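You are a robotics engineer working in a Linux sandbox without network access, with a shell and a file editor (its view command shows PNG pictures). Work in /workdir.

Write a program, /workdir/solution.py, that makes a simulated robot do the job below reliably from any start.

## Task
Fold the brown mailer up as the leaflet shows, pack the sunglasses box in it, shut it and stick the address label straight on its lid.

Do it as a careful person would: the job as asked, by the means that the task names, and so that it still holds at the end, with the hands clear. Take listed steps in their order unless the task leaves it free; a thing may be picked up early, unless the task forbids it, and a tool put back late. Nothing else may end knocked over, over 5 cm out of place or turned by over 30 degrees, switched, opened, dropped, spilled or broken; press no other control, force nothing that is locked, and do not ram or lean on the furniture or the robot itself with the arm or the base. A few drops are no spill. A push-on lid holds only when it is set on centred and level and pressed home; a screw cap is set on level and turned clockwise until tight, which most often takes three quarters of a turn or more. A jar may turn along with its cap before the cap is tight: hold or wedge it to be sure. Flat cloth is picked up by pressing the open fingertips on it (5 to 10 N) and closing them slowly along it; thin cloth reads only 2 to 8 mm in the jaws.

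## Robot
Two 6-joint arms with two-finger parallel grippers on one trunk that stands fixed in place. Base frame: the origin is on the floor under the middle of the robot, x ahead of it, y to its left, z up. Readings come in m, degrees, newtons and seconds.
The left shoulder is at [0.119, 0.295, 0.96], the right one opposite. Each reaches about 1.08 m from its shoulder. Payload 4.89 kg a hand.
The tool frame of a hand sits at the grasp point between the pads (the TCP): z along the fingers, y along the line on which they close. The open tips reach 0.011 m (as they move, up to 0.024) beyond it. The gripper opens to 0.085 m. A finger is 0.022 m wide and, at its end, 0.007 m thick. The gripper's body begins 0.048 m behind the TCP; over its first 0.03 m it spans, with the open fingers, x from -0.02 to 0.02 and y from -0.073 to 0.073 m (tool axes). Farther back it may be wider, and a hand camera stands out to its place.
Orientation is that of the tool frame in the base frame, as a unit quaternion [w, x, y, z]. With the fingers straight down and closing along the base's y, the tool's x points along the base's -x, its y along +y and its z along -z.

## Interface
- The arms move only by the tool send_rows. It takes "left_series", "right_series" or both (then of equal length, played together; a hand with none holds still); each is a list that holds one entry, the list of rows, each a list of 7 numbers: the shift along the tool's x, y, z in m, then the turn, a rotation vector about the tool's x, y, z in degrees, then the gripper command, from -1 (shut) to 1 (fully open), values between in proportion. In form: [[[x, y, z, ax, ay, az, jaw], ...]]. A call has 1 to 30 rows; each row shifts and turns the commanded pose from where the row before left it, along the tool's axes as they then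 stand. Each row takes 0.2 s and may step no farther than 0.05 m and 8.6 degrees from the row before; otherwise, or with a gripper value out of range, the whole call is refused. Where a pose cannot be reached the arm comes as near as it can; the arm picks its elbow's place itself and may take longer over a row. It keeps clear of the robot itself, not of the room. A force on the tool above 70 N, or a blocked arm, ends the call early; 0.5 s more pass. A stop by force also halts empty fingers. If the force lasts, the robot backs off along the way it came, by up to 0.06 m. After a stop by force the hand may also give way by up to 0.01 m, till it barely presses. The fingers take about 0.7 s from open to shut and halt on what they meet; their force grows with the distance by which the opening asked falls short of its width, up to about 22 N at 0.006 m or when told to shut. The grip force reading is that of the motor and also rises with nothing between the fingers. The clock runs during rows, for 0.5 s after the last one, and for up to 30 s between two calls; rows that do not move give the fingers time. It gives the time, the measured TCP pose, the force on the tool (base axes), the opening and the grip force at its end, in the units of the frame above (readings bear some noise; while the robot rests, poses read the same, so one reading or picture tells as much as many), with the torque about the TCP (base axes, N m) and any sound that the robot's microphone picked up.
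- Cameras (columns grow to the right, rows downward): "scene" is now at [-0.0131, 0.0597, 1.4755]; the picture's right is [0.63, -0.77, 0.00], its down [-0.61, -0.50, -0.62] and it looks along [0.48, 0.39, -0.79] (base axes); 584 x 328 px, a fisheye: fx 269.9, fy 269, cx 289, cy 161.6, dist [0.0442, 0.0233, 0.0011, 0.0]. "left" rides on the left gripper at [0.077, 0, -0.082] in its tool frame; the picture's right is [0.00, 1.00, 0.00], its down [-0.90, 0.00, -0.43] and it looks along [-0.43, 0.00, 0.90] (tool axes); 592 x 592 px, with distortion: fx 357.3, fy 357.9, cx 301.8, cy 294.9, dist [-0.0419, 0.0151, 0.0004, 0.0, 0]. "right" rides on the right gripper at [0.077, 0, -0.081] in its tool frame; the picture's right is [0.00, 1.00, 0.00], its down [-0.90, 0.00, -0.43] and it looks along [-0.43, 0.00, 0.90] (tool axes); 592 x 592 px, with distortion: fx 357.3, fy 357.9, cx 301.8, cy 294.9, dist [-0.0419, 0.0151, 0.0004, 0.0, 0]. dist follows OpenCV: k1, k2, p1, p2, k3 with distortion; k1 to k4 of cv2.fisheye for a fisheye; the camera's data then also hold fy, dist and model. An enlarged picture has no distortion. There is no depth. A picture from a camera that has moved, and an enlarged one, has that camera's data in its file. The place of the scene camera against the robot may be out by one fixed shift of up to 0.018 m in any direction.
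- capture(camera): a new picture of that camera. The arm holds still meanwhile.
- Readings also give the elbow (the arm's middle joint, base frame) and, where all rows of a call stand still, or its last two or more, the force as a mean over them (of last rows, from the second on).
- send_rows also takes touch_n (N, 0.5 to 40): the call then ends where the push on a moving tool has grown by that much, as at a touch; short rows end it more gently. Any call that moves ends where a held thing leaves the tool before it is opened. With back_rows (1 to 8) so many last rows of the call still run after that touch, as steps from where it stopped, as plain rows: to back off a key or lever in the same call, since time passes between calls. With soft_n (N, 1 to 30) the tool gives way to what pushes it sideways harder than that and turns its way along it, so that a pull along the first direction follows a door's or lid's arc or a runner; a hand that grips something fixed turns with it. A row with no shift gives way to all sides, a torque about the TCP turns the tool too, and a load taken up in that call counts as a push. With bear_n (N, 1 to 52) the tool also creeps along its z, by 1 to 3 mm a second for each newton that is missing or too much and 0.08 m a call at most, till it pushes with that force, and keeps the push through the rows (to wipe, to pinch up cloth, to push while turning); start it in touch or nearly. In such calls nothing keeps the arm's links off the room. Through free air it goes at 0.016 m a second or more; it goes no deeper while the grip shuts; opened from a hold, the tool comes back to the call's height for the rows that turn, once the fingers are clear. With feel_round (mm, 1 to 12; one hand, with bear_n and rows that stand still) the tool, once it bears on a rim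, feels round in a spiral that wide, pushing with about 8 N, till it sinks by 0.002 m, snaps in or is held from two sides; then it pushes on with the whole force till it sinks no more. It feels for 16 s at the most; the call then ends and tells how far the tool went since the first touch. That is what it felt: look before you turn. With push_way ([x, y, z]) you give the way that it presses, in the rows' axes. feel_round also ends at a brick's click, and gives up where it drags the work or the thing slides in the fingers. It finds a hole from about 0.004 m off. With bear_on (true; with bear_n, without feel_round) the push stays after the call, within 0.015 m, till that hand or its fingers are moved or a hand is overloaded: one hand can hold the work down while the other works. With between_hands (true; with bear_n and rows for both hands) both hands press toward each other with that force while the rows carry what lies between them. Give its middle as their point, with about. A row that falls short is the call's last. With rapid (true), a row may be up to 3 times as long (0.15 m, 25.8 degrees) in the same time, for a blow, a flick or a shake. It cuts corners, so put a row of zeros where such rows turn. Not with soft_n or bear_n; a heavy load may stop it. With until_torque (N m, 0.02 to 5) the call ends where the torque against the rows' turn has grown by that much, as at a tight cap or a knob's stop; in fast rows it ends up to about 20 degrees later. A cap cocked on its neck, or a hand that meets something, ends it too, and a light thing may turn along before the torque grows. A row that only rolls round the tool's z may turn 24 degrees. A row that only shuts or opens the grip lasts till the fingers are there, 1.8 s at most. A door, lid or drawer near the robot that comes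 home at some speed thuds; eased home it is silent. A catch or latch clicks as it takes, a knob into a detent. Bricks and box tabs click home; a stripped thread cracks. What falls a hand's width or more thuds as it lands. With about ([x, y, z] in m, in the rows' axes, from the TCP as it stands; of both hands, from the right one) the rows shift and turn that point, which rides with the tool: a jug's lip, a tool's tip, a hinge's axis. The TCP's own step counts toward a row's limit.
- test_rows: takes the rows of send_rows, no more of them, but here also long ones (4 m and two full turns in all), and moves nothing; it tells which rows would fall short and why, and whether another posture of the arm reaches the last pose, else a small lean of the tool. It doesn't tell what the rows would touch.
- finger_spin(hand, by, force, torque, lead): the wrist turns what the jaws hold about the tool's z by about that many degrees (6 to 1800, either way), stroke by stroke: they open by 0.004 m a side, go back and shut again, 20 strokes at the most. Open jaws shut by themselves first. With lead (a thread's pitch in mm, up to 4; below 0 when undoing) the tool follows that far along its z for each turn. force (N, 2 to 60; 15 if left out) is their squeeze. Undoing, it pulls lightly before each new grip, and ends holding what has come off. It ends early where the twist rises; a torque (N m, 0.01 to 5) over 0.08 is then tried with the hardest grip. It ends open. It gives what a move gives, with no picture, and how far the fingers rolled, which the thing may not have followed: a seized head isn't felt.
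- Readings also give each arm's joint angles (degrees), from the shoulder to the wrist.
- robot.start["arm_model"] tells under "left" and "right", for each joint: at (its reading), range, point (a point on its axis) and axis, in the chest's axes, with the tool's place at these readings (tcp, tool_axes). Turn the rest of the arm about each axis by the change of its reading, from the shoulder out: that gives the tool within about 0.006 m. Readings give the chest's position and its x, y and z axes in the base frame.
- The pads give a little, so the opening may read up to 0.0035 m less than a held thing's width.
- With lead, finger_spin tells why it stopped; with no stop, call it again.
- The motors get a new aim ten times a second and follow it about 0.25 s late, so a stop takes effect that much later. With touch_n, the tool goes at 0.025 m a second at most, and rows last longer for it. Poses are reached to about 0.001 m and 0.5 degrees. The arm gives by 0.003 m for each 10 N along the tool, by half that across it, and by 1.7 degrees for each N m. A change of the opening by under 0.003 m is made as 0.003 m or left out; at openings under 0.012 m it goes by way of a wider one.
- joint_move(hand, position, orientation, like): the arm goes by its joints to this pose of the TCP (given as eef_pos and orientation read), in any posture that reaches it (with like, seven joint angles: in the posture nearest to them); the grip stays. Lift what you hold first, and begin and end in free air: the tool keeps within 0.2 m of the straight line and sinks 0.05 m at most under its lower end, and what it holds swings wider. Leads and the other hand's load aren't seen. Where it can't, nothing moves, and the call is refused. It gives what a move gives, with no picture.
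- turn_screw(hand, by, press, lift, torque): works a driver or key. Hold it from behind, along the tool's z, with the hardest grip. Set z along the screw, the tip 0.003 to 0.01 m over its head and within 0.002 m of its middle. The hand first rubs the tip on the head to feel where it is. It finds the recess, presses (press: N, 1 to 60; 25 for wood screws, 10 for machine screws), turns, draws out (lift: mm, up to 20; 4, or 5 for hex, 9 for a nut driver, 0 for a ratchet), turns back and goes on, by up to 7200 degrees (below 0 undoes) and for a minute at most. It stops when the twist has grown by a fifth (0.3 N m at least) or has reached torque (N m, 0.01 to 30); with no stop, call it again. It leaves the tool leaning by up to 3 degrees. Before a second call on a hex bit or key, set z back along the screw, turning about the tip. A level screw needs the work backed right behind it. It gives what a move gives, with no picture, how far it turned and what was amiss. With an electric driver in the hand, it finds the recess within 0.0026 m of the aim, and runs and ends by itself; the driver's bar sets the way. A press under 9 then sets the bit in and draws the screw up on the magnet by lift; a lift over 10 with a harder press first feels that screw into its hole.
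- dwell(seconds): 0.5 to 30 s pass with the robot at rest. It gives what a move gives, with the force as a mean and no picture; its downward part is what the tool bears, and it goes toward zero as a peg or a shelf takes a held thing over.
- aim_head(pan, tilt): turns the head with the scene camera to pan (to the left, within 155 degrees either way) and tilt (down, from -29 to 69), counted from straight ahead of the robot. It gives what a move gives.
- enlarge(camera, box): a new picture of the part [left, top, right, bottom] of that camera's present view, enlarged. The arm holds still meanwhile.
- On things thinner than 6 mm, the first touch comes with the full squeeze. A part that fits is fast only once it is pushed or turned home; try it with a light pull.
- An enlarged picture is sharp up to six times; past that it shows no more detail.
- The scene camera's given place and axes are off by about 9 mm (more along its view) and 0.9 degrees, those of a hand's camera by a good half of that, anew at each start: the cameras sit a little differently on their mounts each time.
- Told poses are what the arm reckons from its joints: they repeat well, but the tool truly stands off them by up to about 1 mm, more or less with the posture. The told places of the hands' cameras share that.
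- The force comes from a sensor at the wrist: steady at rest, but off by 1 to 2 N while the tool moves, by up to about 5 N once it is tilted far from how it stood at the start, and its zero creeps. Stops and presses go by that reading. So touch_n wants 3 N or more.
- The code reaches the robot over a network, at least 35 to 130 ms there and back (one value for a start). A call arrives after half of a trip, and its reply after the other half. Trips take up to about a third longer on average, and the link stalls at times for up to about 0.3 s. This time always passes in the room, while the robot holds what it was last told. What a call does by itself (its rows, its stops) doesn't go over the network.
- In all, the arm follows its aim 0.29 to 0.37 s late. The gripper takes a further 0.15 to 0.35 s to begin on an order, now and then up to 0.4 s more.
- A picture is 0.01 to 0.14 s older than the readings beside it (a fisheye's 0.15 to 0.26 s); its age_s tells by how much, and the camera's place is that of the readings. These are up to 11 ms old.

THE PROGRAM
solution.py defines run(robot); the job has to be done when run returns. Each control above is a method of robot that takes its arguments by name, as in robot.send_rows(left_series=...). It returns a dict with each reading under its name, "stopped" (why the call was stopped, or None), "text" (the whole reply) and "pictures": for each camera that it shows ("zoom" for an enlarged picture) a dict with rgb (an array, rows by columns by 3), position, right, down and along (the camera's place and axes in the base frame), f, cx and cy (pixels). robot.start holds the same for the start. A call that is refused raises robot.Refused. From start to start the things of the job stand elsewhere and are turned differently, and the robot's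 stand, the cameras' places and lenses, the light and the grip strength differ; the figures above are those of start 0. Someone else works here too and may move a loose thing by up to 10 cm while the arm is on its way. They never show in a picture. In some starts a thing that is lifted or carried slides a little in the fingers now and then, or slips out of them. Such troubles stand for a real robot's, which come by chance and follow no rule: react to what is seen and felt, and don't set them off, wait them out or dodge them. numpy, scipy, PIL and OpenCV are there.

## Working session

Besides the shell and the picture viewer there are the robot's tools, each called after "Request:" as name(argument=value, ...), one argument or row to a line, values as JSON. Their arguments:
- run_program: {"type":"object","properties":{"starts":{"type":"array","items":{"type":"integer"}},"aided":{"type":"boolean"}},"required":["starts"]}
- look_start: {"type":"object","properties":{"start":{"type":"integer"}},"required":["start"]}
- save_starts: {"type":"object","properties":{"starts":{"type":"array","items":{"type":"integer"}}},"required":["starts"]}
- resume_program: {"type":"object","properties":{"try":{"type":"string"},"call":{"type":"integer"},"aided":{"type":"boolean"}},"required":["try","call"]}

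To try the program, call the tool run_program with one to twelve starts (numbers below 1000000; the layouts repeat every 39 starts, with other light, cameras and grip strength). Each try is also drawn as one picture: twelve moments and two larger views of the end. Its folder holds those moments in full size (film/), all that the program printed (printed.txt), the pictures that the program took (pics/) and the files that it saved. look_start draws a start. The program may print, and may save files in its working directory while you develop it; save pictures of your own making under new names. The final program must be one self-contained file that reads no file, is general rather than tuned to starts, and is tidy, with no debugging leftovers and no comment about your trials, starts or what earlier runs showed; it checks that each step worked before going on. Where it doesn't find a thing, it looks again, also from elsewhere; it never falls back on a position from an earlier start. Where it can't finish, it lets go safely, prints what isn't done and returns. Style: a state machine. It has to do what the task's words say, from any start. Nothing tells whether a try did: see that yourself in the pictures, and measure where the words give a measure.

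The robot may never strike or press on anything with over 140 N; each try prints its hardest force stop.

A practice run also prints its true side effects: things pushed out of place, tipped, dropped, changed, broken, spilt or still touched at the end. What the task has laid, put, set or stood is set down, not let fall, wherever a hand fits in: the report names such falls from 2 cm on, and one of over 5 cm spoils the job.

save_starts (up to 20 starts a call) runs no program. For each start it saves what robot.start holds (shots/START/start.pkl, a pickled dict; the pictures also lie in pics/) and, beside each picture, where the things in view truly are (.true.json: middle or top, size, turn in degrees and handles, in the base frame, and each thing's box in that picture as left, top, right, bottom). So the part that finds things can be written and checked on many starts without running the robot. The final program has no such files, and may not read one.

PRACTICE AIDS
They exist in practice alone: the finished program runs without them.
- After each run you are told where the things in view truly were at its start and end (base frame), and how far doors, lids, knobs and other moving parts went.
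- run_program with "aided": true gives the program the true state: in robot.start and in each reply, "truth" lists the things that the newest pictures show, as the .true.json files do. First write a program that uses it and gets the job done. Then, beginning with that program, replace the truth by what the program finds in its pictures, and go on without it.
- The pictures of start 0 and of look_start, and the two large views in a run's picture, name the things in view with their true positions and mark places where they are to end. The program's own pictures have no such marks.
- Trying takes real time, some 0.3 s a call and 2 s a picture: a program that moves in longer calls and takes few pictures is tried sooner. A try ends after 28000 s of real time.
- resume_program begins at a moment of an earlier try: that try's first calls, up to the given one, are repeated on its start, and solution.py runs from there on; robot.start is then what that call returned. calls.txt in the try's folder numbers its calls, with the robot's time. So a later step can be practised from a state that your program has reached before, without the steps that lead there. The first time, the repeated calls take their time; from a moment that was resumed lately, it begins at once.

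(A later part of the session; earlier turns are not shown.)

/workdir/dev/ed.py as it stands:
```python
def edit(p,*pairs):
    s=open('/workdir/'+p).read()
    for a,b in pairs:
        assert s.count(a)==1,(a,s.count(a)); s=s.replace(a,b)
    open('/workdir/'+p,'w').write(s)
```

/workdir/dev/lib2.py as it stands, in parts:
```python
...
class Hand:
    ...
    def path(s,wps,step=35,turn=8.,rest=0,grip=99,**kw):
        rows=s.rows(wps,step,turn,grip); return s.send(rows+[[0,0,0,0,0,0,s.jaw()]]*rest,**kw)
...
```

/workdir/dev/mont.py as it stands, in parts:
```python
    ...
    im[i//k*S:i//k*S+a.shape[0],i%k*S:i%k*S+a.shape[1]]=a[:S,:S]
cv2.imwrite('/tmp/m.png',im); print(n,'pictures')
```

```bash
cd /workdir; sed -n '/===== raise_front/,/TROUBLE/p' runs/043_start31/log.txt | cut -c1-170 | sed 's/tip //; s/cpu0.[0-9] |//'; echo; sed -n '/===== raise_front/,$p' runs/043_start11/log.txt | sed 's/tip //; s/cpu0.[0-9] |//; s/<[a-z_]*:[0-9]*//; s/ [a-z]*=-\?[01]\b//g; s/ err 0.0 0.0 0.0//; s/ w0.0//' | grep -v "SEE.*\] *$" | awk '!/F \[-?[012] -?[012] -?[012]\] *$/' | cut -c1-150
```

```text
===== raise_front 105
106 t167 hover:543<raise_front:731 l 29 [-105 -163 137] F [1 -3 -0] w0.0  rfe=-0
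109 SEE mailer [-453 18 1] err 0.0 0.0 0.0 back99  
110 t170 raise_front:732 r 11 [69 22 23] F [-0 1 1] w0.0  M=[-455 87 2 13] rfe=0 riw=0 rwt=0 row=1 rbe=-41 lid=1 rwing=1
111 t172 raise_front:732 r 8 [67 25 6] F [0 2 2] w0.0 stopped in row 7 touch M=[-455 87 1 13] fw=-0
112 t175 raise_front:732 r 8 [67 25 6] F [0 -2 30] w0.0  
115 SEE mailer [-455 87 13] err 0.0 0.0 0.0   
116 t178 raise_front:734 l 9 [-46 -123 -31] F [0 -4 -0] w0.0  
117 t184 raise_front:736 l 30 [-46 -15 16] F [-0 -5 0] w0.0  M=[-423 105 2 -14] lwt=-0 fw=17 bw=94 rwt=-0 row=0
118 t191 raise_front:736 l 30 [-46 -15 16] F [-0 -5 0] w0.0  
119 t193 raise_front:736 l 6 [-46 -15 16] F [-0 -5 0] w0.0  
120 t200 raise_front:737 l 30 [-46 -15 16] F [0 -5 0] w0.0  
121 t205 raise_front:737 l 24 [-46 -15 16] F [-0 -5 0] w0.0  
122 t209 raise_front:739 l 15 [-46 -93 33] F [-0 -5 0] w0.0  
125 SEE mailer [-423 105 -14] err 0.0 0.0 0.0 front17 back94 l-frontear0 r-frontear0  
126 t216 raise_front:736 l 30 [-46 -16 15] F [3 -2 -0] w0.0  lbe=-41
127 t222 raise_front:736 l 27 [-46 -16 15] F [3 -2 -1] w0.0  
128 t229 raise_front:737 l 30 [-45 -15 16] F [3 -2 -0] w0.0  
129 t235 raise_front:737 l 24 [-45 -15 16] F [3 -2 -1] w0.0  
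130 t238 raise_front:739 l 15 [-46 -94 33] F [3 -2 -1] w0.0  
133 SEE mailer [-423 105 -14] err 0.0 0.0 0.0 front17 l-frontear0 r-frontear0  
134 t246 raise_front:736 l 30 [-46 -16 16] F [2 -2 -1] w0.0  
135 t251 raise_front:736 l 22 [-46 -16 16] F [3 -2 -1] w0.0  
136 t258 raise_front:737 l 30 [-45 -16 16] F [3 -2 -0] w0.0  
137 t263 raise_front:737 l 24 [-45 -16 16] F [3 -2 -1] w0.0  
138 t267 raise_front:739 l 15 [-46 -94 33] F [2 -2 -0] w0.0  riw=-0
141 SEE mailer [-423 105 -14] err 0.0 0.0 0.0 front17 l-frontear0 r-frontear0  
142 t269 raise_front:744 l 4 [-46 -134 129] F [2 -2 -1] w0.0  
143 t274 stand_off:553<raise_front:745 l 24 [-346 -203 423] F [3 3 -2] w85.1  
144 t276 raise_front:746 r 7 [95 -83 139] F [-0 1 0] w0.0  M=[-423 105 1 -14]
TROUBLE raise_front the front wall does not stay up

===== raise_front 66
71 t138 raise_front:732 l 11 [-69 22 24] F [0 -0 -0]  M=[-446 20 1 -1] bw=96
72 t140 raise_front:732 l 8 [-68 25 7] F [0 -0 1] stopped in row 7 touch M=[-445 21 1 -1]
73 t143 raise_front:732 l 8 [-68 24 6] F [-4 -3 29]  
76 SEE mailer [-445 21 -1] back96  
77 t146 raise_front:734 r 8 [46 -124 -32] F [1 -3 0]  
78 t152 raise_front:736 r 30 [45 -17 26] F [-0 -12 18]  M=[-444 27 1 2] lfe=-28 fw=147 rfe=-28
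79 t159 raise_front:736 r 30 [45 -17 26] F [-0 -11 17]  M=[-444 28 1 2] lfe=-30 fw=148 rfe=-30
80 t161 raise_front:736 r 4 [45 -17 26] F [-0 -10 16]  lfe=-32 rfe=-32
81 t168 raise_front:737 r 30 [45 -18 24] F [-0 -12 18]  M=[-444 29 1 3] lfe=-31 rfe=-31
82 t173 raise_front:737 r 24 [45 -18 24] F [-0 -12 18]  
83 t177 raise_front:739 r 15 [45 -94 32] F [0 -2 0]  lfe=-15 fw=88 rfe=-15
86 SEE mailer [-444 29 3] front88 l-frontear-15 r-frontear-15  
88 t185 stand_off:553 r 26 [24 -402 422] F [0 -2 0] w84.7  
89 t187 raise_front:746 l 7 [-106 -20 138] F [0 0 -1]  M=[-444 28 1 3]
===== present_side 89
90 t191 hover:543 l 15 [-76 -76 139] F [0 0 0] w40.3  
95 t193 take_hold:761 l 5 [-47 -59 24] F [-0 -0 0] w39.9  
96 t195 take_hold:762 l 1 [-47 -59 23] F [0 -0 0] w2.8  M=[-444 29 2 3] lbe=-41 fw=90
97 t200 carry:787 l 24 [-78 115 22] F [-0 -3 10] w2.8  M=[-466 96 2 -86] bw=92
98 t203 present_side:799 l 8 [-47 -59 22] F [1 -2 14] w2.8  M=[-466 97 2 -86]
102 SEE mailer [-466 97 -86] front90 back92  
===== fold_ears 102
104 t210 nudge_lid:834 r 9 [130 70 149] F [2 -1 0]  bw=81
105 t212 nudge_lid:835 r 6 [211 10 149] F [1 -1 -1]  bw=82
109 SEE mailer [-466 97 -86] back82 r-wing-1  
110 t216 fold_ears:822 r 5 [100 102 32] F [3 1 0]  
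111 t223 fold_ears:823 r 30 [60 33 32] F [1 -2 1]  M=[-467 98 2 -86] bw=86 rbe=155
113 t231 fold_ears:824 r 20 [177 29 112] F [2 -1 0]  rbe=89
117 SEE mailer [-467 98 -86] back86  
119 t242 fold_ears:823 r 30 [61 -31 33] F [2 0 0]  M=[-466 98 2 -86] rfe=161
121 t247 fold_ears:824 r 15 [177 -28 112] F [1 -1 0]  rfe=93
122 t250 nudge_lid:833 r 10 [131 101 150] F [3 -0 0]  
123 t252 nudge_lid:834 r 8 [130 50 150] F [1 1 1]  M=[-466 98 3 -86] bw=92 lid=6 fw=92 rwing=7
124 t254 nudge_lid:835 r 6 [210 100 150] F [2 -1 0]  M=[-466 98 2 -86] fw=90
===== raise_side 124
128 SEE mailer [-466 98 -86] back92 r-frontear93  
130 t266 raise_side:846 r 27 [114 -14 114] F [21 1 0]  M=[-465 113 15 -84] low=6 lfe=-14 fw=92 row=78 rwt=-9 rwing=3 riw=-11
131 t270 raise_side:847 r 16 [58 -15 78] F [5 0 4]  M=[-466 105 2 -85] bw=82 fw=90 rbe=91 row=90 rwt=67 rwing=10 riw=13
132 t273 raise_side:848 r 11 [200 -15 115] F [1 -1 1]  lbe=-38 bw=83 row=48 rwt=33 riw=2
===== roll_side 132
133 t277 roll_side:864 r 18 [190 -12 35] F [3 -1 1] w55.3  rbe=89
134 t283 roll_side:865 r 26 [101 -11 49] F [-0 0 3] w55.3  M=[-466 105 1 -85] bw=84 rbe=90 row=90 rwt=84 riw=33
135 t289 roll_side:869 r 26 [98 -12 25] F [-10 -1 1] w13.6  M=[-466 101 2 -86] bw=85 rfe=90 rwt=70 riw=108
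136 t292 roll_side:872 r 6 [92 -13 25] F [-12 -1 0] w9.1  M=[-466 100 2 -86] riw=110
137 t294 roll_side:873 r 4 [92 -13 26] F [-0 -0 0] w28.3  M=[-466 103 2 -86] rwt=73 riw=106
138 t296 roll_side:874 r 3 [95 -12 85] F [-0 -0 -0] w28.3  
139 t298 roll_side:875 r 2 [94 -5 76] F [1 -0 1]  rwt=74
140 t299 roll_side:876 r 6 [94 -5 68] F [0 -0 2] stopped in row 5 touch heard: click, click bw=87 rwt=80 riw=99
141 t302 roll_side:877 r 8 [93 -5 67] F [4 1 18]  M=[-466 103 1 -86] bw=88
142 t304 roll_side:878 r 5 [94 -13 141] F [-0 0 -0]  M=[-466 103 2 -86]
===== fold_wing 142
143 t309 fold_wing:918 r 22 [201 90 146] F [3 -1 0] w50.0  
146 SEE mailer [-466 103 -86] back88 lid-1 l-backear-38 r-frontear90 r-top80 r-inner99 r-wing10  
147 t311 fold_wing:920 r 4 [134 89 113] F [3 -1 0] w50.0  
148 t318 fold_wing:921 r 30 [55 44 114] F [4 -1 1] w18.5  M=[-466 105 1 -86] bw=90 rwing=156
149 t323 fold_wing:921 r 22 [55 44 113] F [4 -1 1] w18.5  
150 t327 fold_wing:922 r 18 [110 24 114] F [2 -1 0] w49.3  M=[-466 104 2 -86] bw=91 rwing=92
151 t329 fold_wing:923 r 4 [200 30 147] F [2 -0 0] w49.3  
154 SEE mailer [-466 104 -86] back91  
155 t333 stand_off:553 r 10 [400 22 423] F [2 0 0] w84.7  
156 t334 let_go:769 l 1 [-40 -59 11] F [5 -2 29] w3.2  
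157 t336 let_go:770 l 1 [-42 -59 11] F [-0 1 1] w30.1  M=[-466 105 1 -86]
158 t338 let_go:772 l 6 [-69 -76 116] F [0 1 0] w30.1  
===== present_side 158
159 t345 hover:543 l 29 [77 -76 138] F [-0 1 -0] w38.8  
164 t347 take_hold:761 l 5 [48 -59 23] F [0 0 0] w38.8  M=[-465 104 1 -85]
165 t349 take_hold:762 l 1 [48 -59 22] F [0 1 0] w2.8  M=[-466 104 2 -86]
166 t356 carry:787 l 30 [-68 -62 22] F [2 -0 7] w3.2  M=[-497 103 2 171] bw=90
167 t360 carry:787 l 18 [-54 45 21] F [-1 -1 6] w2.8  M=[-466 100 2 109]
168 t362 present_side:799 l 8 [49 -59 21] F [-1 1 15] w2.8  
===== fold_ears 172
178 t375 fold_ears:823 r 30 [-60 33 32] F [-1 -2 -0]  M=[-466 100 1 109] lbe=158
179 t378 fold_ears:823 r 10 [-60 33 32] F [-1 -3 -0]  
180 t383 fold_ears:824 r 20 [-177 28 112] F [-2 -0 -1]  M=[-466 100 2 109] lbe=91
186 t394 fold_ears:823 r 30 [-60 -31 32] F [-2 1 0]  M=[-466 100 2 108] lfe=160
188 t399 fold_ears:824 r 15 [-177 -28 112] F [-1 0 -0]  lfe=92
===== raise_side 188
192 SEE mailer [-466 100 108] l-frontear92  
194 t411 raise_side:846 r 28 [-108 -14 116] F [-3 0 0]  liw=6 lwt=7 low=84
195 t415 raise_side:847 r 16 [-58 -15 78] F [-3 -1 2]  M=[-466 100 1 108] liw=11 lwt=72 low=90
196 t418 raise_side:848 r 10 [-200 -15 115] F [-2 1 -0]  M=[-466 100 2 108] lwt=36 low=48
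===== roll_side 196
197 t422 roll_side:864 r 18 [-189 -12 35] F [-2 1 0] w55.6  
198 t428 roll_side:865 r 25 [-100 -11 49] F [-0 0 2] w55.6  M=[-466 100 1 108] liw=11 lwt=99 low=90
199 t434 roll_side:869 r 26 [-99 -12 23] F [7 -1 -0] w14.7  M=[-466 100 2 109] liw=100 lwt=73 low=89 lfe=90 lbe=90
200 t436 roll_side:872 r 6 [-95 -12 24] F [-1 1 -1] w9.5  M=[-466 100 2 108] liw=110 lwt=70 low=90
201 t438 roll_side:873 r 4 [-95 -13 24] F [0 -0 -0] w28.3  liw=102 lwt=78
202 t440 roll_side:874 r 3 [-95 -12 84] F [-0 -0 -0] w28.3  liw=101
204 t443 roll_side:876 r 6 [-94 -5 69] F [-1 -1 2] stopped in row 5 touch heard: click, click M=[-466 100 1 108] liw=98 lwt=81
205 t446 roll_side:877 r 8 [-93 -5 67] F [-4 1 18]  liw=92 lwt=88
206 t447 roll_side:878 r 5 [-94 -13 140] F [-0 -0 -1]  M=[-466 100 2 108]
===== crease_tuck 206
207 t452 crease_tuck:890 r 19 [-220 20 226] F [-2 1 -0] w50.0  
210 SEE mailer [-466 100 108] l-frontear90 l-top88 l-inner92  
211 t455 crease_tuck:892 r 9 [-60 59 208] F [-4 1 -0] w50.0  
212 t457 crease_tuck:893 r 1 [-57 59 209] F [-4 0 0] w2.8 
213 t463 crease_tuck:896 r 30 [-58 24 176] F [4 -1 9] w3.2  M=[-466 99 1 109] lid=3 tuck=96
214 t466 crease_tuck:897 r 11 [-58 29 194] F [4 0 3] w3.2  lid=2 tuck=58
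215 t469 crease_tuck:898 r 1 [-59 29 194] F [-3 1 -0] w36.0  M=[-466 99 2 109] tuck=50
216 t472 crease_tuck:899 r 14 [-220 19 218] F [-2 1 0] w36.0  
===== fold_wing 216
217 t474 fold_wing:918 r 5 [-200 89 148] F [-2 0 0] w50.0  
220 SEE mailer [-466 99 109] lid2  
221 t476 fold_wing:920 r 4 [-134 90 114] F [-3 -0 1] w50.0  
222 t483 fold_wing:921 r 30 [-55 43 115] F [-4 -0 -0] w17.5  M=[-466 100 1 108] lwing=158
223 t488 fold_wing:921 r 22 [-55 43 115] F [-4 0 0] w17.5  
224 t492 fold_wing:922 r 18 [-111 23 115] F [-2 0 0] w49.7  lwing=93
225 t494 fold_wing:923 r 4 [-200 30 149] F [-2 1 -0] w49.7 
228 SEE mailer [-466 100 108] lid-1  
229 t497 stand_off:553 r 10 [-394 75 424] F [-1 1 -0] w85.1  M=[-466 100 2 108]
===== face_front 229
230 t498 face_front:937 l 1 [46 -59 21] F [-1 1 15] w2.8  
231 t505 carry:787 l 30 [37 50 21] F [5 -0 17] w3.2  M=[-451 120 2 -128] fw=91 rwing=91
232 t509 carry:787 l 18 [-28 -16 20] F [2 4 15] w3.2  M=[-425 150 2 -53] fw=90
233 t510 let_go:769 l 1 [45 -59 20] F [-2 -2 15] w3.2  
234 t513 let_go:770 l 1 [46 -59 20] F [-0 -0 -0] w30.1  M=[-425 151 1 -52]
235 t515 let_go:772 l 6 [75 -78 128] F [0 0 -1] w30.1  M=[-425 150 1 -51] rwing=88
239 SEE mailer [-425 150 -51] r-wing88  
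===== fetch_box 239
240 t517 shove_box:578 l 6 [-439 43 276] F [0 0 -0] w30.1  
247 t525 shove_box:581 l 8 [-103 125 38] F [1 -0 1] stopped in row 8 touch 
248 t528 shove_box:582 l 8 [-103 125 38] F [-1 -1 8]  
249 t532 shove_box:583 l 15 [-208 82 38] F [4 1 9]  M=[-457 130 1 -65] B=[-205 84 18 158] lid=4 tuck=52
250 t534 shove_box:584 l 8 [-244 47 231] F [0 0 -0]  lid=2 tuck=50
===== pack 254
256 t539 over_box:590 l 14 [-206 84 204] F [0 -0 0] w80.8  
261 t542 pack:965 l 7 [-206 83 21] F [0 -0 1] w80.8  
262 t544 pack:967 l 4 [-206 83 14] F [0 0 0] w58.8  
263 t546 pack:967 l 4 [-206 83 14] F [0 0 0] w55.6  
264 t548 pack:967 l 4 [-206 83 13] F [0 0 1] w53.6  
265 t550 pack:977 l 7 [190 128 129] F [0 0 -1] w53.6  B=[-205 84 134 158]
266 t557 pack:978 l 30 [23 -153 132] F [1 1 -1] w53.6  B=[-530 36 137 -72]
267 t559 pack:978 l 4 [-1 -150 132] F [1 0 -1] w53.6  B=[-543 55 136 -51]
271 SEE mailer [-457 130 -65] lid2 l-backear90  
272 t562 pack:980 l 9 [-1 -25 99] F [0 -0 -1] w53.6  M=[-457 130 2 -65] B=[-481 120 104 -65] tuck=47
273 t566 pack:981 l 15 [-1 6 32] F [-0 1 2] w53.6  M=[-458 131 2 -65] B=[-454 134 36 -65]
274 t568 pack:983 l 3 [-1 5 33] F [0 1 2] w62.3  M=[-459 129 1 -65] B=[-452 134 21 -65]
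275 t571 pack:984 l 14 [-1 -91 157] F [0 0 -0] w62.3  
279 SEE mailer [-459 129 -65] lid-0 tuck47  
===== shut 279
281 t579 shut:1006 r 8 [105 0 62] F [1 -0 1] stopped in row 8 touch M=[-460 130 1 -65] B=[-453 134 21 -65]
282 t582 shut:1006 r 8 [104 0 62] F [3 -0 15]  
286 t590 shut:1009 l 30 [1 83 276] F [-1 0 0] w12.9  
288 t596 shut:1010 l 16 [0 -2 123] F [-2 3 4]  B=[-454 134 21 -65] bw=91 lid=45 rwing=89
289 t598 shut:1011 l 9 [0 -3 122] F [-0 2 2] w69.6  M=[-463 129 1 -63] B=[-456 134 21 -64] lid=44
290 t603 shut:1012 l 17 [-0 -4 124] F [-1 -1 2] w36.4 stopped in row 16 (left hand): the held thing left the tool; the commanded pose is now the measu
291 t604 shut:1012 l 2 [-1 -3 122] F [1 -3 4] w36.0  tuck=115
292 t607 shut:1013 l 11 [-0 -19 96] F [1 -3 3] w36.7  lid=67 tuck=116
293 t611 shut:1014 l 12 [-0 -18 95] F [1 0 2] w54.9  fw=89 tuck=103
294 t614 shut:1015 l 10 [-1 -24 66] F [0 1 4] w55.3  lid=89 tuck=91
295 t616 shut:1016 l 8 [-1 -23 61] F [1 3 11] w56.3  lid=91 tuck=88
296 t618 shut:1017 l 6 [-1 -25 195] F [-0 1 -1] w54.9  bw=91
298 t623 stand_off:553 r 11 [378 -126 421] F [1 -0 -0] w85.1  
302 SEE mailer [-462 131 -64] r-wing89  
===== peel_label 302
303 t625 peel_label:1049 l 2 [0 -49 218] F [0 1 -0] w54.9  
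304 t632 peel_label:1054 l 30 [-125 -84 211] F [-0 1 -0] w48.6  
305 t635 peel_label:1054 l 11 [-42 -93 208] F [-0 1 0] w45.5  
306 t637 peel_label:1055 l 4 [-37 -84 123] F [0 1 0] w45.5  
311 t640 peel_label:1061 l 6 [-35 -28 78] F [-0 1 -0] w45.5  
312 t644 peel_label:1062 l 13 [-35 -24 81] F [0 2 3] w0.3  L=[-177 304 85 22]
313 t650 peel_label:1063 l 26 [-35 -17 84] F [0 -2 0] w0.3  L=[-177 307 92 22]
314 t653 peel_label:1064 l 9 [-35 -17 98] F [2 -1 -1] w0.3  L=[-177 307 97 22]
315 t657 peel_label:1066 l 15 [-36 4 198] F [0 -0 -1] w0.3  L=[-178 305 169 22]
===== stick_label 315
316 t660 stick_label:1074 l 14 [-21 49 205] F [0 1 1] w0.3  L=[-410 138 176 -64]
325 t664 stick_label:1084 l 8 [-24 -4 142] F [0 1 1] w0.3  L=[-451 122 118 -72]
326 t666 stick_label:1085 l 8 [-25 -4 120] F [0 1 0] w0.3  L=[-442 125 100 -69]
327 t670 stick_label:1086 l 15 [-24 -23 74] F [0 1 1] w0.3  L=[-451 120 76 -66]
328 t674 stick_label:1087 l 14 [-23 -12 77] F [-0 0 1] w0.3  M=[-464 130 1 -62] B=[-456 135 21 -62] L=[-449 120 79 -64] tuck=89
329 t676 stick_label:1090 l 7 [-23 -11 76] F [-0 0 1] w17.8  B=[-458 135 21 -63]
330 t678 stick_label:1091 l 8 [-24 -11 73] F [0 1 5] w17.8  L=[-449 120 77 -64] tuck=88
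331 t684 stick_label:1093 l 21 [-24 6 66] F [-0 3 6] w72.1  M=[-464 130 1 -63] L=[-457 119 64 -64]
332 t685 stick_label:1094 l 4 [-33 24 128] F [-0 1 0] w71.1  
===== rub_label 332
339 t693 rub_label:1106 l 5 [15 1 64] F [0 0 1] stopped in row 5 touch L=[-456 120 64 -64] lid=92
340 t696 rub_label:1107 l 8 [15 1 64] F [1 -3 9]  
343 t700 rub_label:1106 l 5 [15 35 65] F [0 0 1] stopped in row 4 touch 
344 t702 rub_label:1107 l 8 [15 35 65] F [0 -2 10]  M=[-464 130 2 -63]
345 t703 rub_label:1108 l 2 [15 35 71] F [0 1 0]  M=[-464 130 1 -63]
347 t706 rub_label:1106 l 5 [49 35 65] F [0 1 1] stopped in row 5 touch 
348 t708 rub_label:1107 l 8 [49 35 65] F [0 -2 9]  M=[-464 130 2 -63]
349 t709 rub_label:1108 l 2 [48 35 70] F [0 1 -0]  M=[-464 130 1 -63]
351 t712 rub_label:1106 l 5 [48 1 64] F [-0 1 2] stopped in row 5 touch 
352 t715 rub_label:1107 l 8 [48 1 64] F [0 -2 10]  
355 t719 rub_label:1106 l 5 [49 -32 63] F [0 1 2] stopped in row 5 touch 
356 t721 rub_label:1107 l 8 [49 -31 62] F [1 -2 10]  
359 t725 rub_label:1106 l 5 [15 -32 63] F [0 1 1] stopped in row 5 touch 
360 t728 rub_label:1107 l 8 [15 -32 63] F [0 -2 10]  
363 t732 rub_label:1106 l 5 [-18 -32 63] F [0 1 0] stopped in row 5 touch 
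364 t734 rub_label:1107 l 8 [-18 -32 62] F [2 -2 12]  
367 t738 rub_label:1106 l 5 [-18 1 64] F [-0 1 1] stopped in row 5 touch 
368 t740 rub_label:1107 l 8 [-18 1 64] F [1 -2 12]  
371 t744 rub_label:1106 l 5 [-18 35 65] F [-0 0 1] stopped in row 5 touch 
372 t747 rub_label:1107 l 8 [-19 36 65] F [1 -3 11]  M=[-464 130 2 -63]
373 t748 rub_label:1108 l 2 [-18 35 70] F [-0 1 -0]  M=[-464 130 1 -63]
374 t750 rub_label:1109 l 8 [14 -59 283] F [-0 0 -1] w85.1  
```

View /workdir/runs/043_start11/film.png

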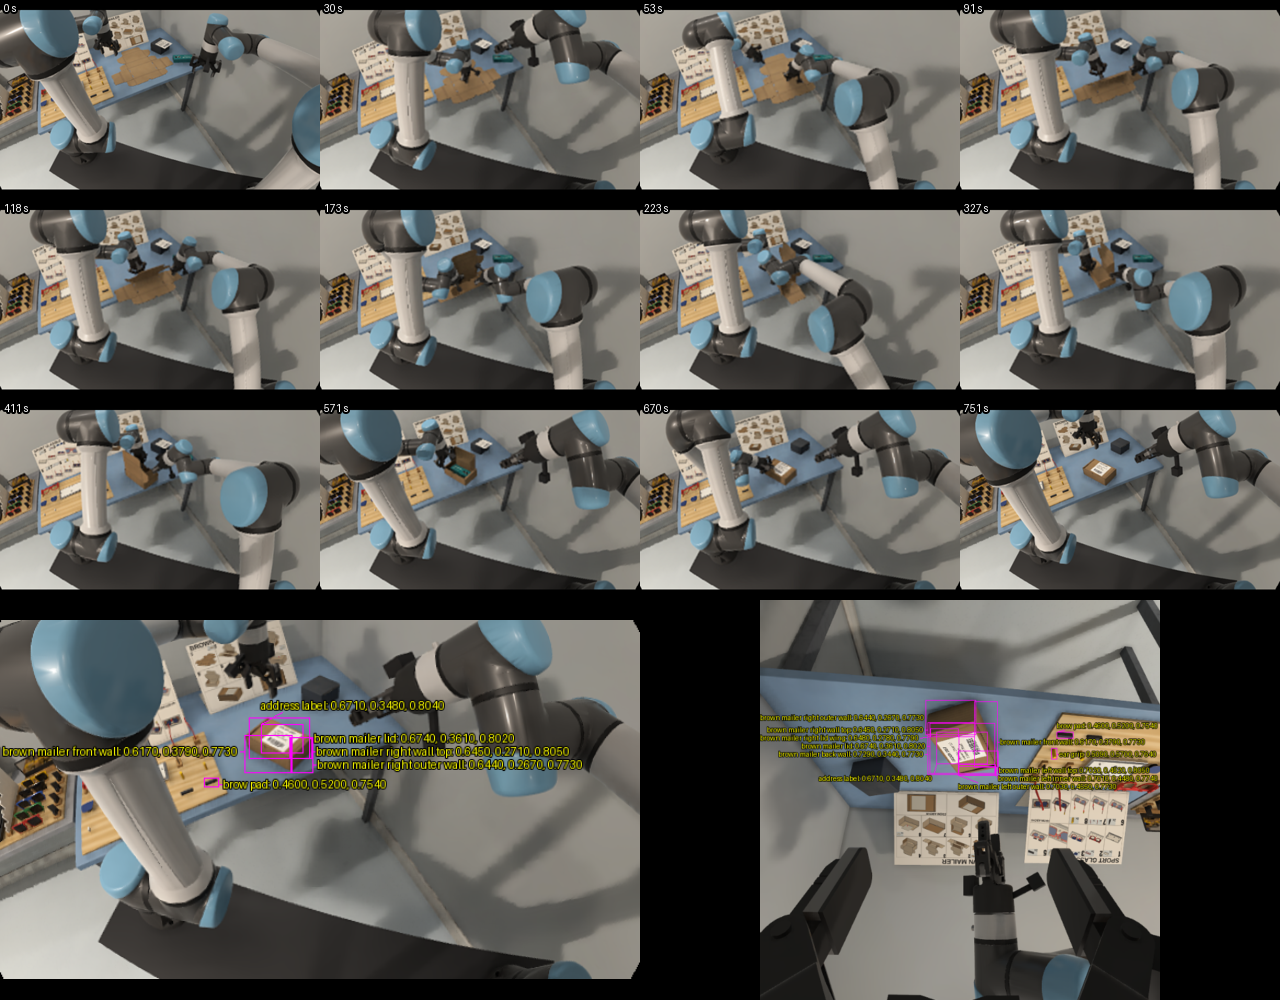

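```bash
cd /workdir
cat > dev/data.py <<'E'
"""recorded looks: load(run) -> list of dict(kind, where, args, truth, shots=[dict(camera, zoom, readings, pic)])"""
import pickle,glob,json,cv2,numpy as np
def picture(path):
    d=json.load(open(path+'.json')); d['rgb']=cv2.imread(path+'.png')[...,::-1].copy(); return d
def load(run):
    R,=glob.glob(f'/workdir/runs/{run}'); L=pickle.load(open(R+'/looks.pkl','rb'))
    for l in L:
        for s in l['shots']: s['path']='%s/pics/%03d_%s'%(R,s['call'],'zoom' if s['zoom'] else s['camera'])
    return L
def sheet(ims,cols,size,path='/tmp/m.png'):
    T=[]
    for im,txt in ims:
        k=size/max(im.shape[:2]); im=cv2.resize(im,None,fx=k,fy=k,interpolation=cv2.INTER_AREA); t=np.zeros((size,size,3),np.uint8); t[:im.shape[0],:im.shape[1]]=im[:size,:size]
        cv2.putText(t,txt,(2,11),0,.38,(255,255,0),1); T.append(t)
    T+=[np.zeros_like(T[0])]*(-len(T)%cols); cv2.imwrite(path,np.vstack([np.hstack(T[i:i+cols]) for i in range(0,len(T),cols)])[...,::-1])
E
python - <<'E'
import sys; sys.path.insert(0,'/workdir/dev')
from data import *
L=load('043_start11')
ims=[]
for i,l in enumerate(L):
    print(i,l['kind'],l['where'],[(s['camera'][0]+'z'*s['zoom'],picture(s['path'])['rgb'].shape[:2] if s['zoom'] else '') for s in l['shots']] if i<8 else len(l['shots']))
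for i in (1,):
    for s in L[i]['shots']: ims.append((picture(s['path'])['rgb'],'%d %s'%(s['call'],s['camera'])))
sheet(ims,4,330)
E
```

```text
0 find_blank survey:556 []Traceback (most recent call last):
  File "<stdin>", line 6, in <module>
  File "/workdir/dev/data.py", line 4, in picture
    d=json.load(open(path+'.json')); d['rgb']=cv2.imread(path+'.png')[...,::-1].copy(); return d
                ~~~~^^^^^^^^^^^^^^
FileNotFoundError: [Errno 2] No such file or directory: '/workdir/runs/043_start11/pics/007_zoom.json'
```

View /tmp/m.png

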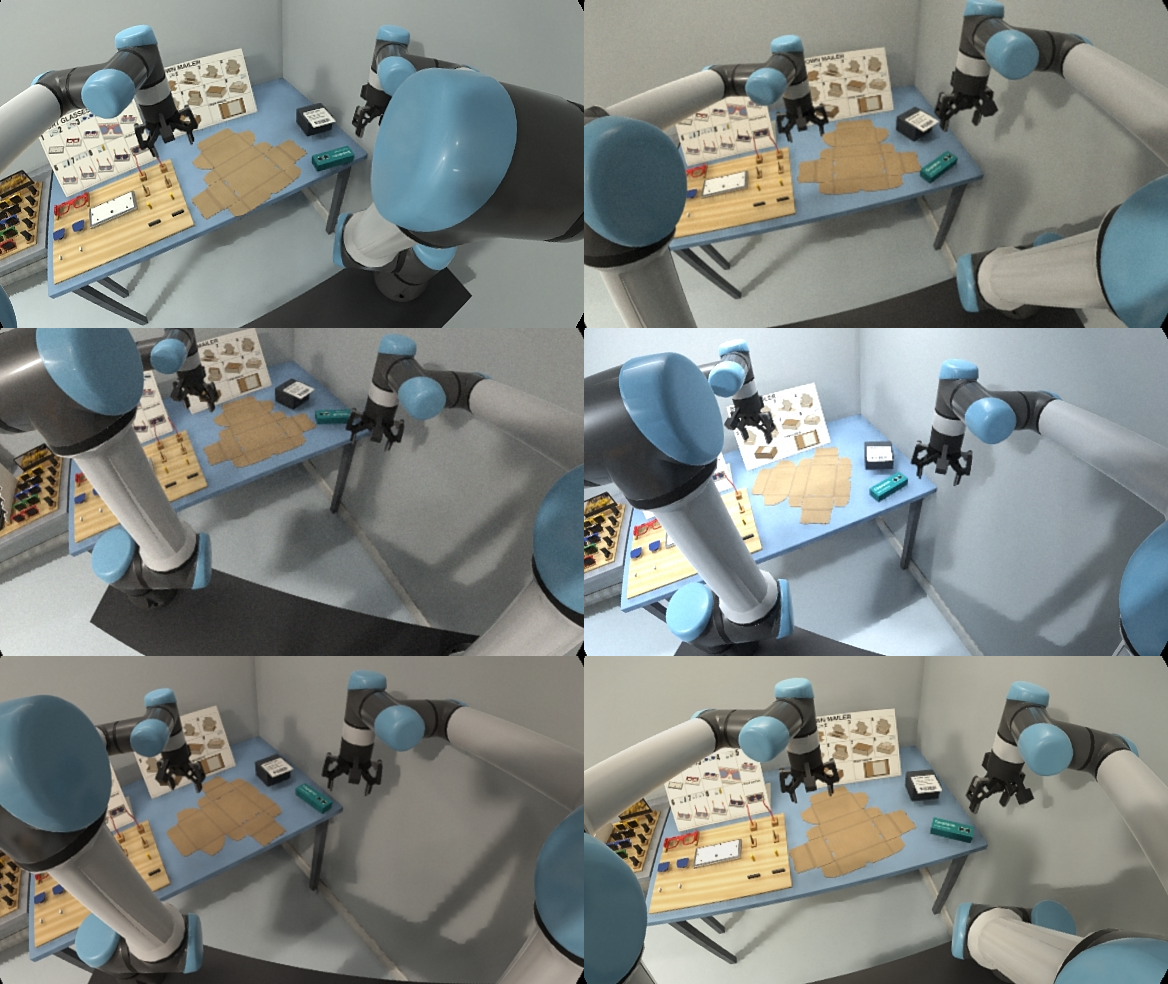

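```bash
cd /workdir && ls runs/043_start11/pics | grep png | tr '\n' ' ' | cut -c1-1500; echo; ls runs/043_start11/pics | grep -c png; head -16 runs/043_start11/calls.txt | tr '\n' ';'; python - <<'E'
import pickle
L=pickle.load(open('/workdir/runs/043_start11/looks.pkl','rb')); print(sum(len(l['shots']) for l in L),[(s['call'],s['camera'],s['zoom']) for l in L[:7] for s in l['shots']])
E
```

```text
000_left.png 000_right.png 000_scene.png 002_right.png 003_zoom.png 006_left.png 007_scene.png 008_zoom.png 010_left.png 011_scene.png 012_zoom.png 014_left.png 015_scene.png 016_zoom.png 018_left.png 019_right.png 020_zoom.png 021_zoom.png 029_left.png 030_right.png 031_zoom.png 035_left.png 036_right.png 037_zoom.png 055_left.png 056_right.png 057_zoom.png 079_left.png 080_right.png 081_zoom.png 087_left.png 088_right.png 089_zoom.png 094_left.png 095_right.png 096_zoom.png 107_left.png 108_right.png 109_zoom.png 115_left.png 116_right.png 117_zoom.png 118_zoom.png 124_left.png 125_right.png 126_zoom.png 127_zoom.png 133_left.png 134_right.png 135_zoom.png 142_left.png 143_right.png 144_zoom.png 155_left.png 156_right.png 157_zoom.png 176_left.png 177_right.png 178_zoom.png 185_left.png 186_right.png 187_zoom.png 194_left.png 195_right.png 196_zoom.png 197_zoom.png 203_left.png 204_right.png 205_zoom.png 206_zoom.png 209_left.png 210_right.png 211_zoom.png 217_left.png 218_right.png 219_zoom.png 226_left.png 227_right.png 228_zoom.png 246_left.png 247_right.png 248_zoom.png 257_left.png 258_right.png 259_zoom.png 266_left.png 267_right.png 268_zoom.png 277_left.png 278_right.png 279_zoom.png 280_zoom.png 283_left.png 284_right.png 285_zoom.png 286_zoom.png 292_left.png 293_right.png 294_zoom.png 295_zoom.png 298_left.png 299_right.png 300_zoom.png 301_zoom.png 310_left.png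 311_right.png 312_zoom.png 313_zoom.png 319_left.png 320_right.png 321_zoom.png 322_zoom.png 326_left.

139
1 3.6 s send_rows;2 3.7 s capture;3 3.8 s enlarge;4 7.2 s send_rows;5 7.3 s capture;6 7.5 s capture;7 7.6 s enlarge;8 10.8 s send_rows;9 10.9 s capture;10 11.0 s capture;11 11.2 s enlarge;12 14.3 s send_rows;13 14.5 s capture;14 14.6 s capture;15 14.7 s enlarge;16 17.3 s send_rows;136 [(2, 'right', False), (3, 'right', True), (5, 'left', False), (6, 'scene', False), (7, 'scene', True), (9, 'left', False), (10, 'scene', False), (11, 'scene', True), (13, 'left', False), (14, 'scene', False), (15, 'scene', True), (17, 'left', False), (18, 'right', False), (19, 'right', True), (20, 'scene', True), (26, 'left', False), (27, 'right', False), (28, 'scene', True)]
```

```bash
cd /workdir && python - <<'E'
import sys; sys.path.insert(0,'/workdir/dev')
from ed import edit
edit('dev/data.py',('''    for l in L:
        for s in l['shots']: s['path']='%s/pics/%03d_%s'%(R,s['call'],'zoom' if s['zoom'] else s['camera'])
''','''    F=sorted((f[:-4] for f in glob.glob(R+'/pics/*.png') if '/000_' not in f),key=lambda f:int(f.split('/')[-1].split('_')[0]))
    for s,f in zip([s for l in L for s in l['shots']],F): s['path']=f; assert f.endswith('zoom' if s['zoom'] else s['camera']),(f,s['camera'])
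'''))
from data import *
L=load('043_start11')
ims=[]
for s in L[1]['shots'][:5]+L[1]['shots'][5:6]+L[1]['shots'][8:9]+L[1]['shots'][10:11]:
    p=picture(s['path']); ims.append((p['rgb'],'%d %s'%(s['call'],s['camera']))); print(s['camera'],s['zoom'],p['rgb'].shape,round(p['f']))
sheet(ims,4,380)
print([(i,l['kind'][:3],l['where'].split('<')[0]) for i,l in enumerate(L)])
E
```

```text
right False (592, 592, 3) 357
right True (592, 592, 3) 695
left False (592, 592, 3) 357
scene False (328, 584, 3) 270
scene True (584, 584, 3) 666
left False (592, 592, 3) 357
left False (592, 592, 3) 357
scene True (584, 584, 3) 666
[(0, 'fin', 'survey:556'), (1, 'cal', 'survey:565'), (2, 'ben', 'survey:566'), (3, 'fin', 'survey:567'), (4, 'fin', 'survey:567'), (5, 'mai', 'look:535'), (6, 'mai', 'look:535'), (7, 'mai', 'look:535'), (8, 'mai', 'look:535'), (9, 'mai', 'look:535'), (10, 'mai', 'look:535'), (11, 'mai', 'look:535'), (12, 'mai', 'look:535'), (13, 'mai', 'look:535'), (14, 'mai', 'look:535'), (15, 'mai', 'look:535'), (16, 'mai', 'look:535'), (17, 'mai', 'look:535'), (18, 'mai', 'look:535'), (19, 'mai', 'look:535'), (20, 'mai', 'look:535'), (21, 'mai', 'look:535'), (22, 'mai', 'look:535'), (23, 'mai', 'look:535'), (24, 'mai', 'look:535'), (25, 'mai', 'look:535'), (26, 'mai', 'look:535'), (27, 'mai', 'look:535'), (28, 'mai', 'look:535'), (29, 'box', 'over_box:591'), (30, 'box', 'shove_box:585'), (31, 'box', 'over_box:591'), (32, 'mai', 'look:535'), (33, 'mai', 'look:535'), (34, 'mai', 'look:535'), (35, 'mai', 'look:535'), (36, 'fee', 'peel_label:1056'), (37, 'han', 'stick_label:1075'), (38, 'mai', 'look:535'), (39, 'mai', 'look:535'), (40, 'mai', 'look:535')]
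```

View /tmp/m.png

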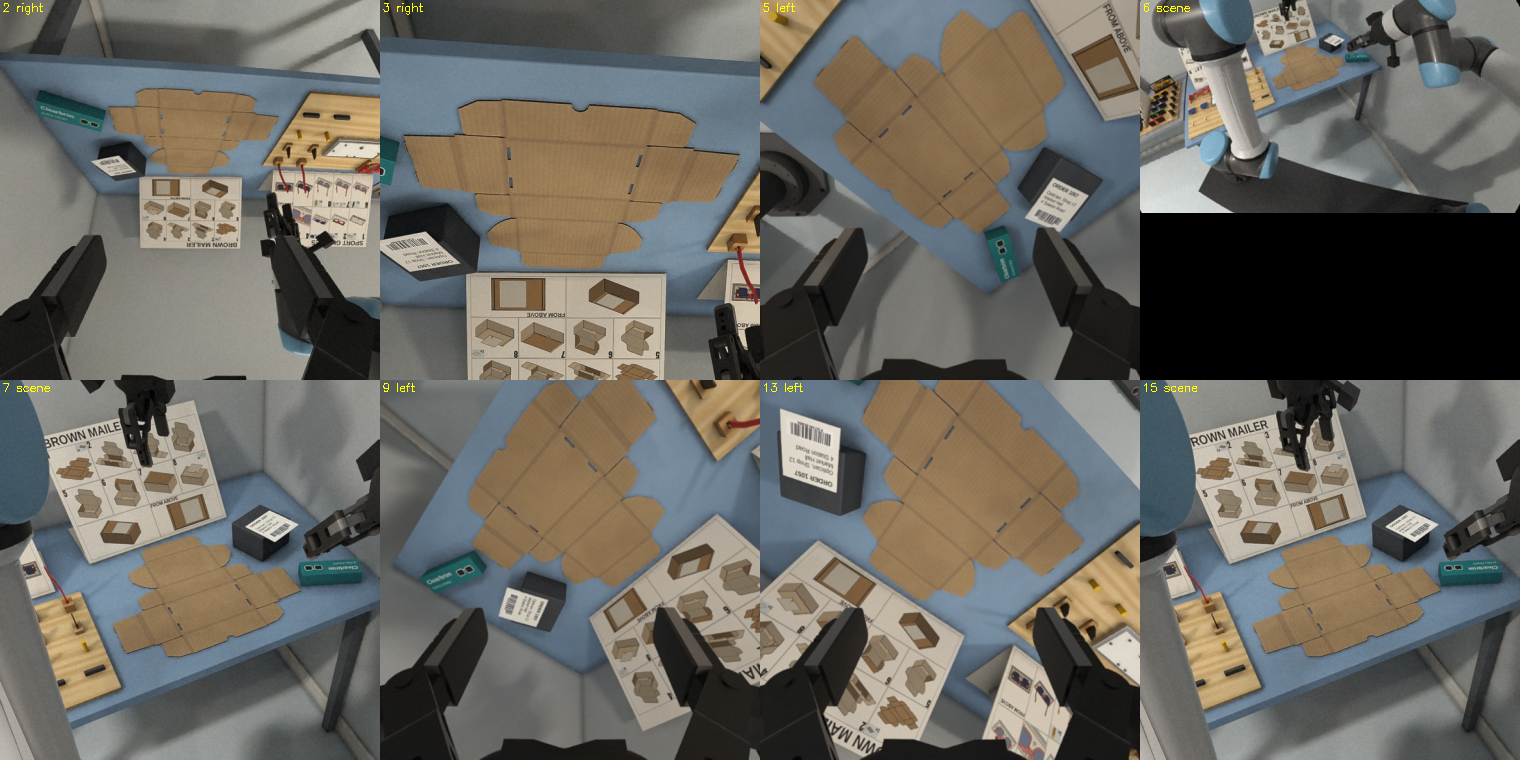

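```bash
cd /workdir && python - <<'E'
import sys; sys.path.insert(0,'/workdir/dev')
from data import *
L=load('043_start11')
for name,idx in (('m',(7,8,9,10,11,12,13,14,15,16)),('n',(17,18,19,20,21,22,23,24,25,26))):
    ims=[]
    for i in idx:
        S=L[i]['shots']; pick=[[s for s in S if s['camera']==c][-1] for c in ('left','right','scene')]
        ims+=[(picture(s['path'])['rgb'],'%d %s %s'%(i,s['camera'][0],L[i]['where'].split('<')[1])) for s in pick]
    sheet(ims,6,260,'/tmp/%s.png'%name)
E
```

```text
(no output)
```

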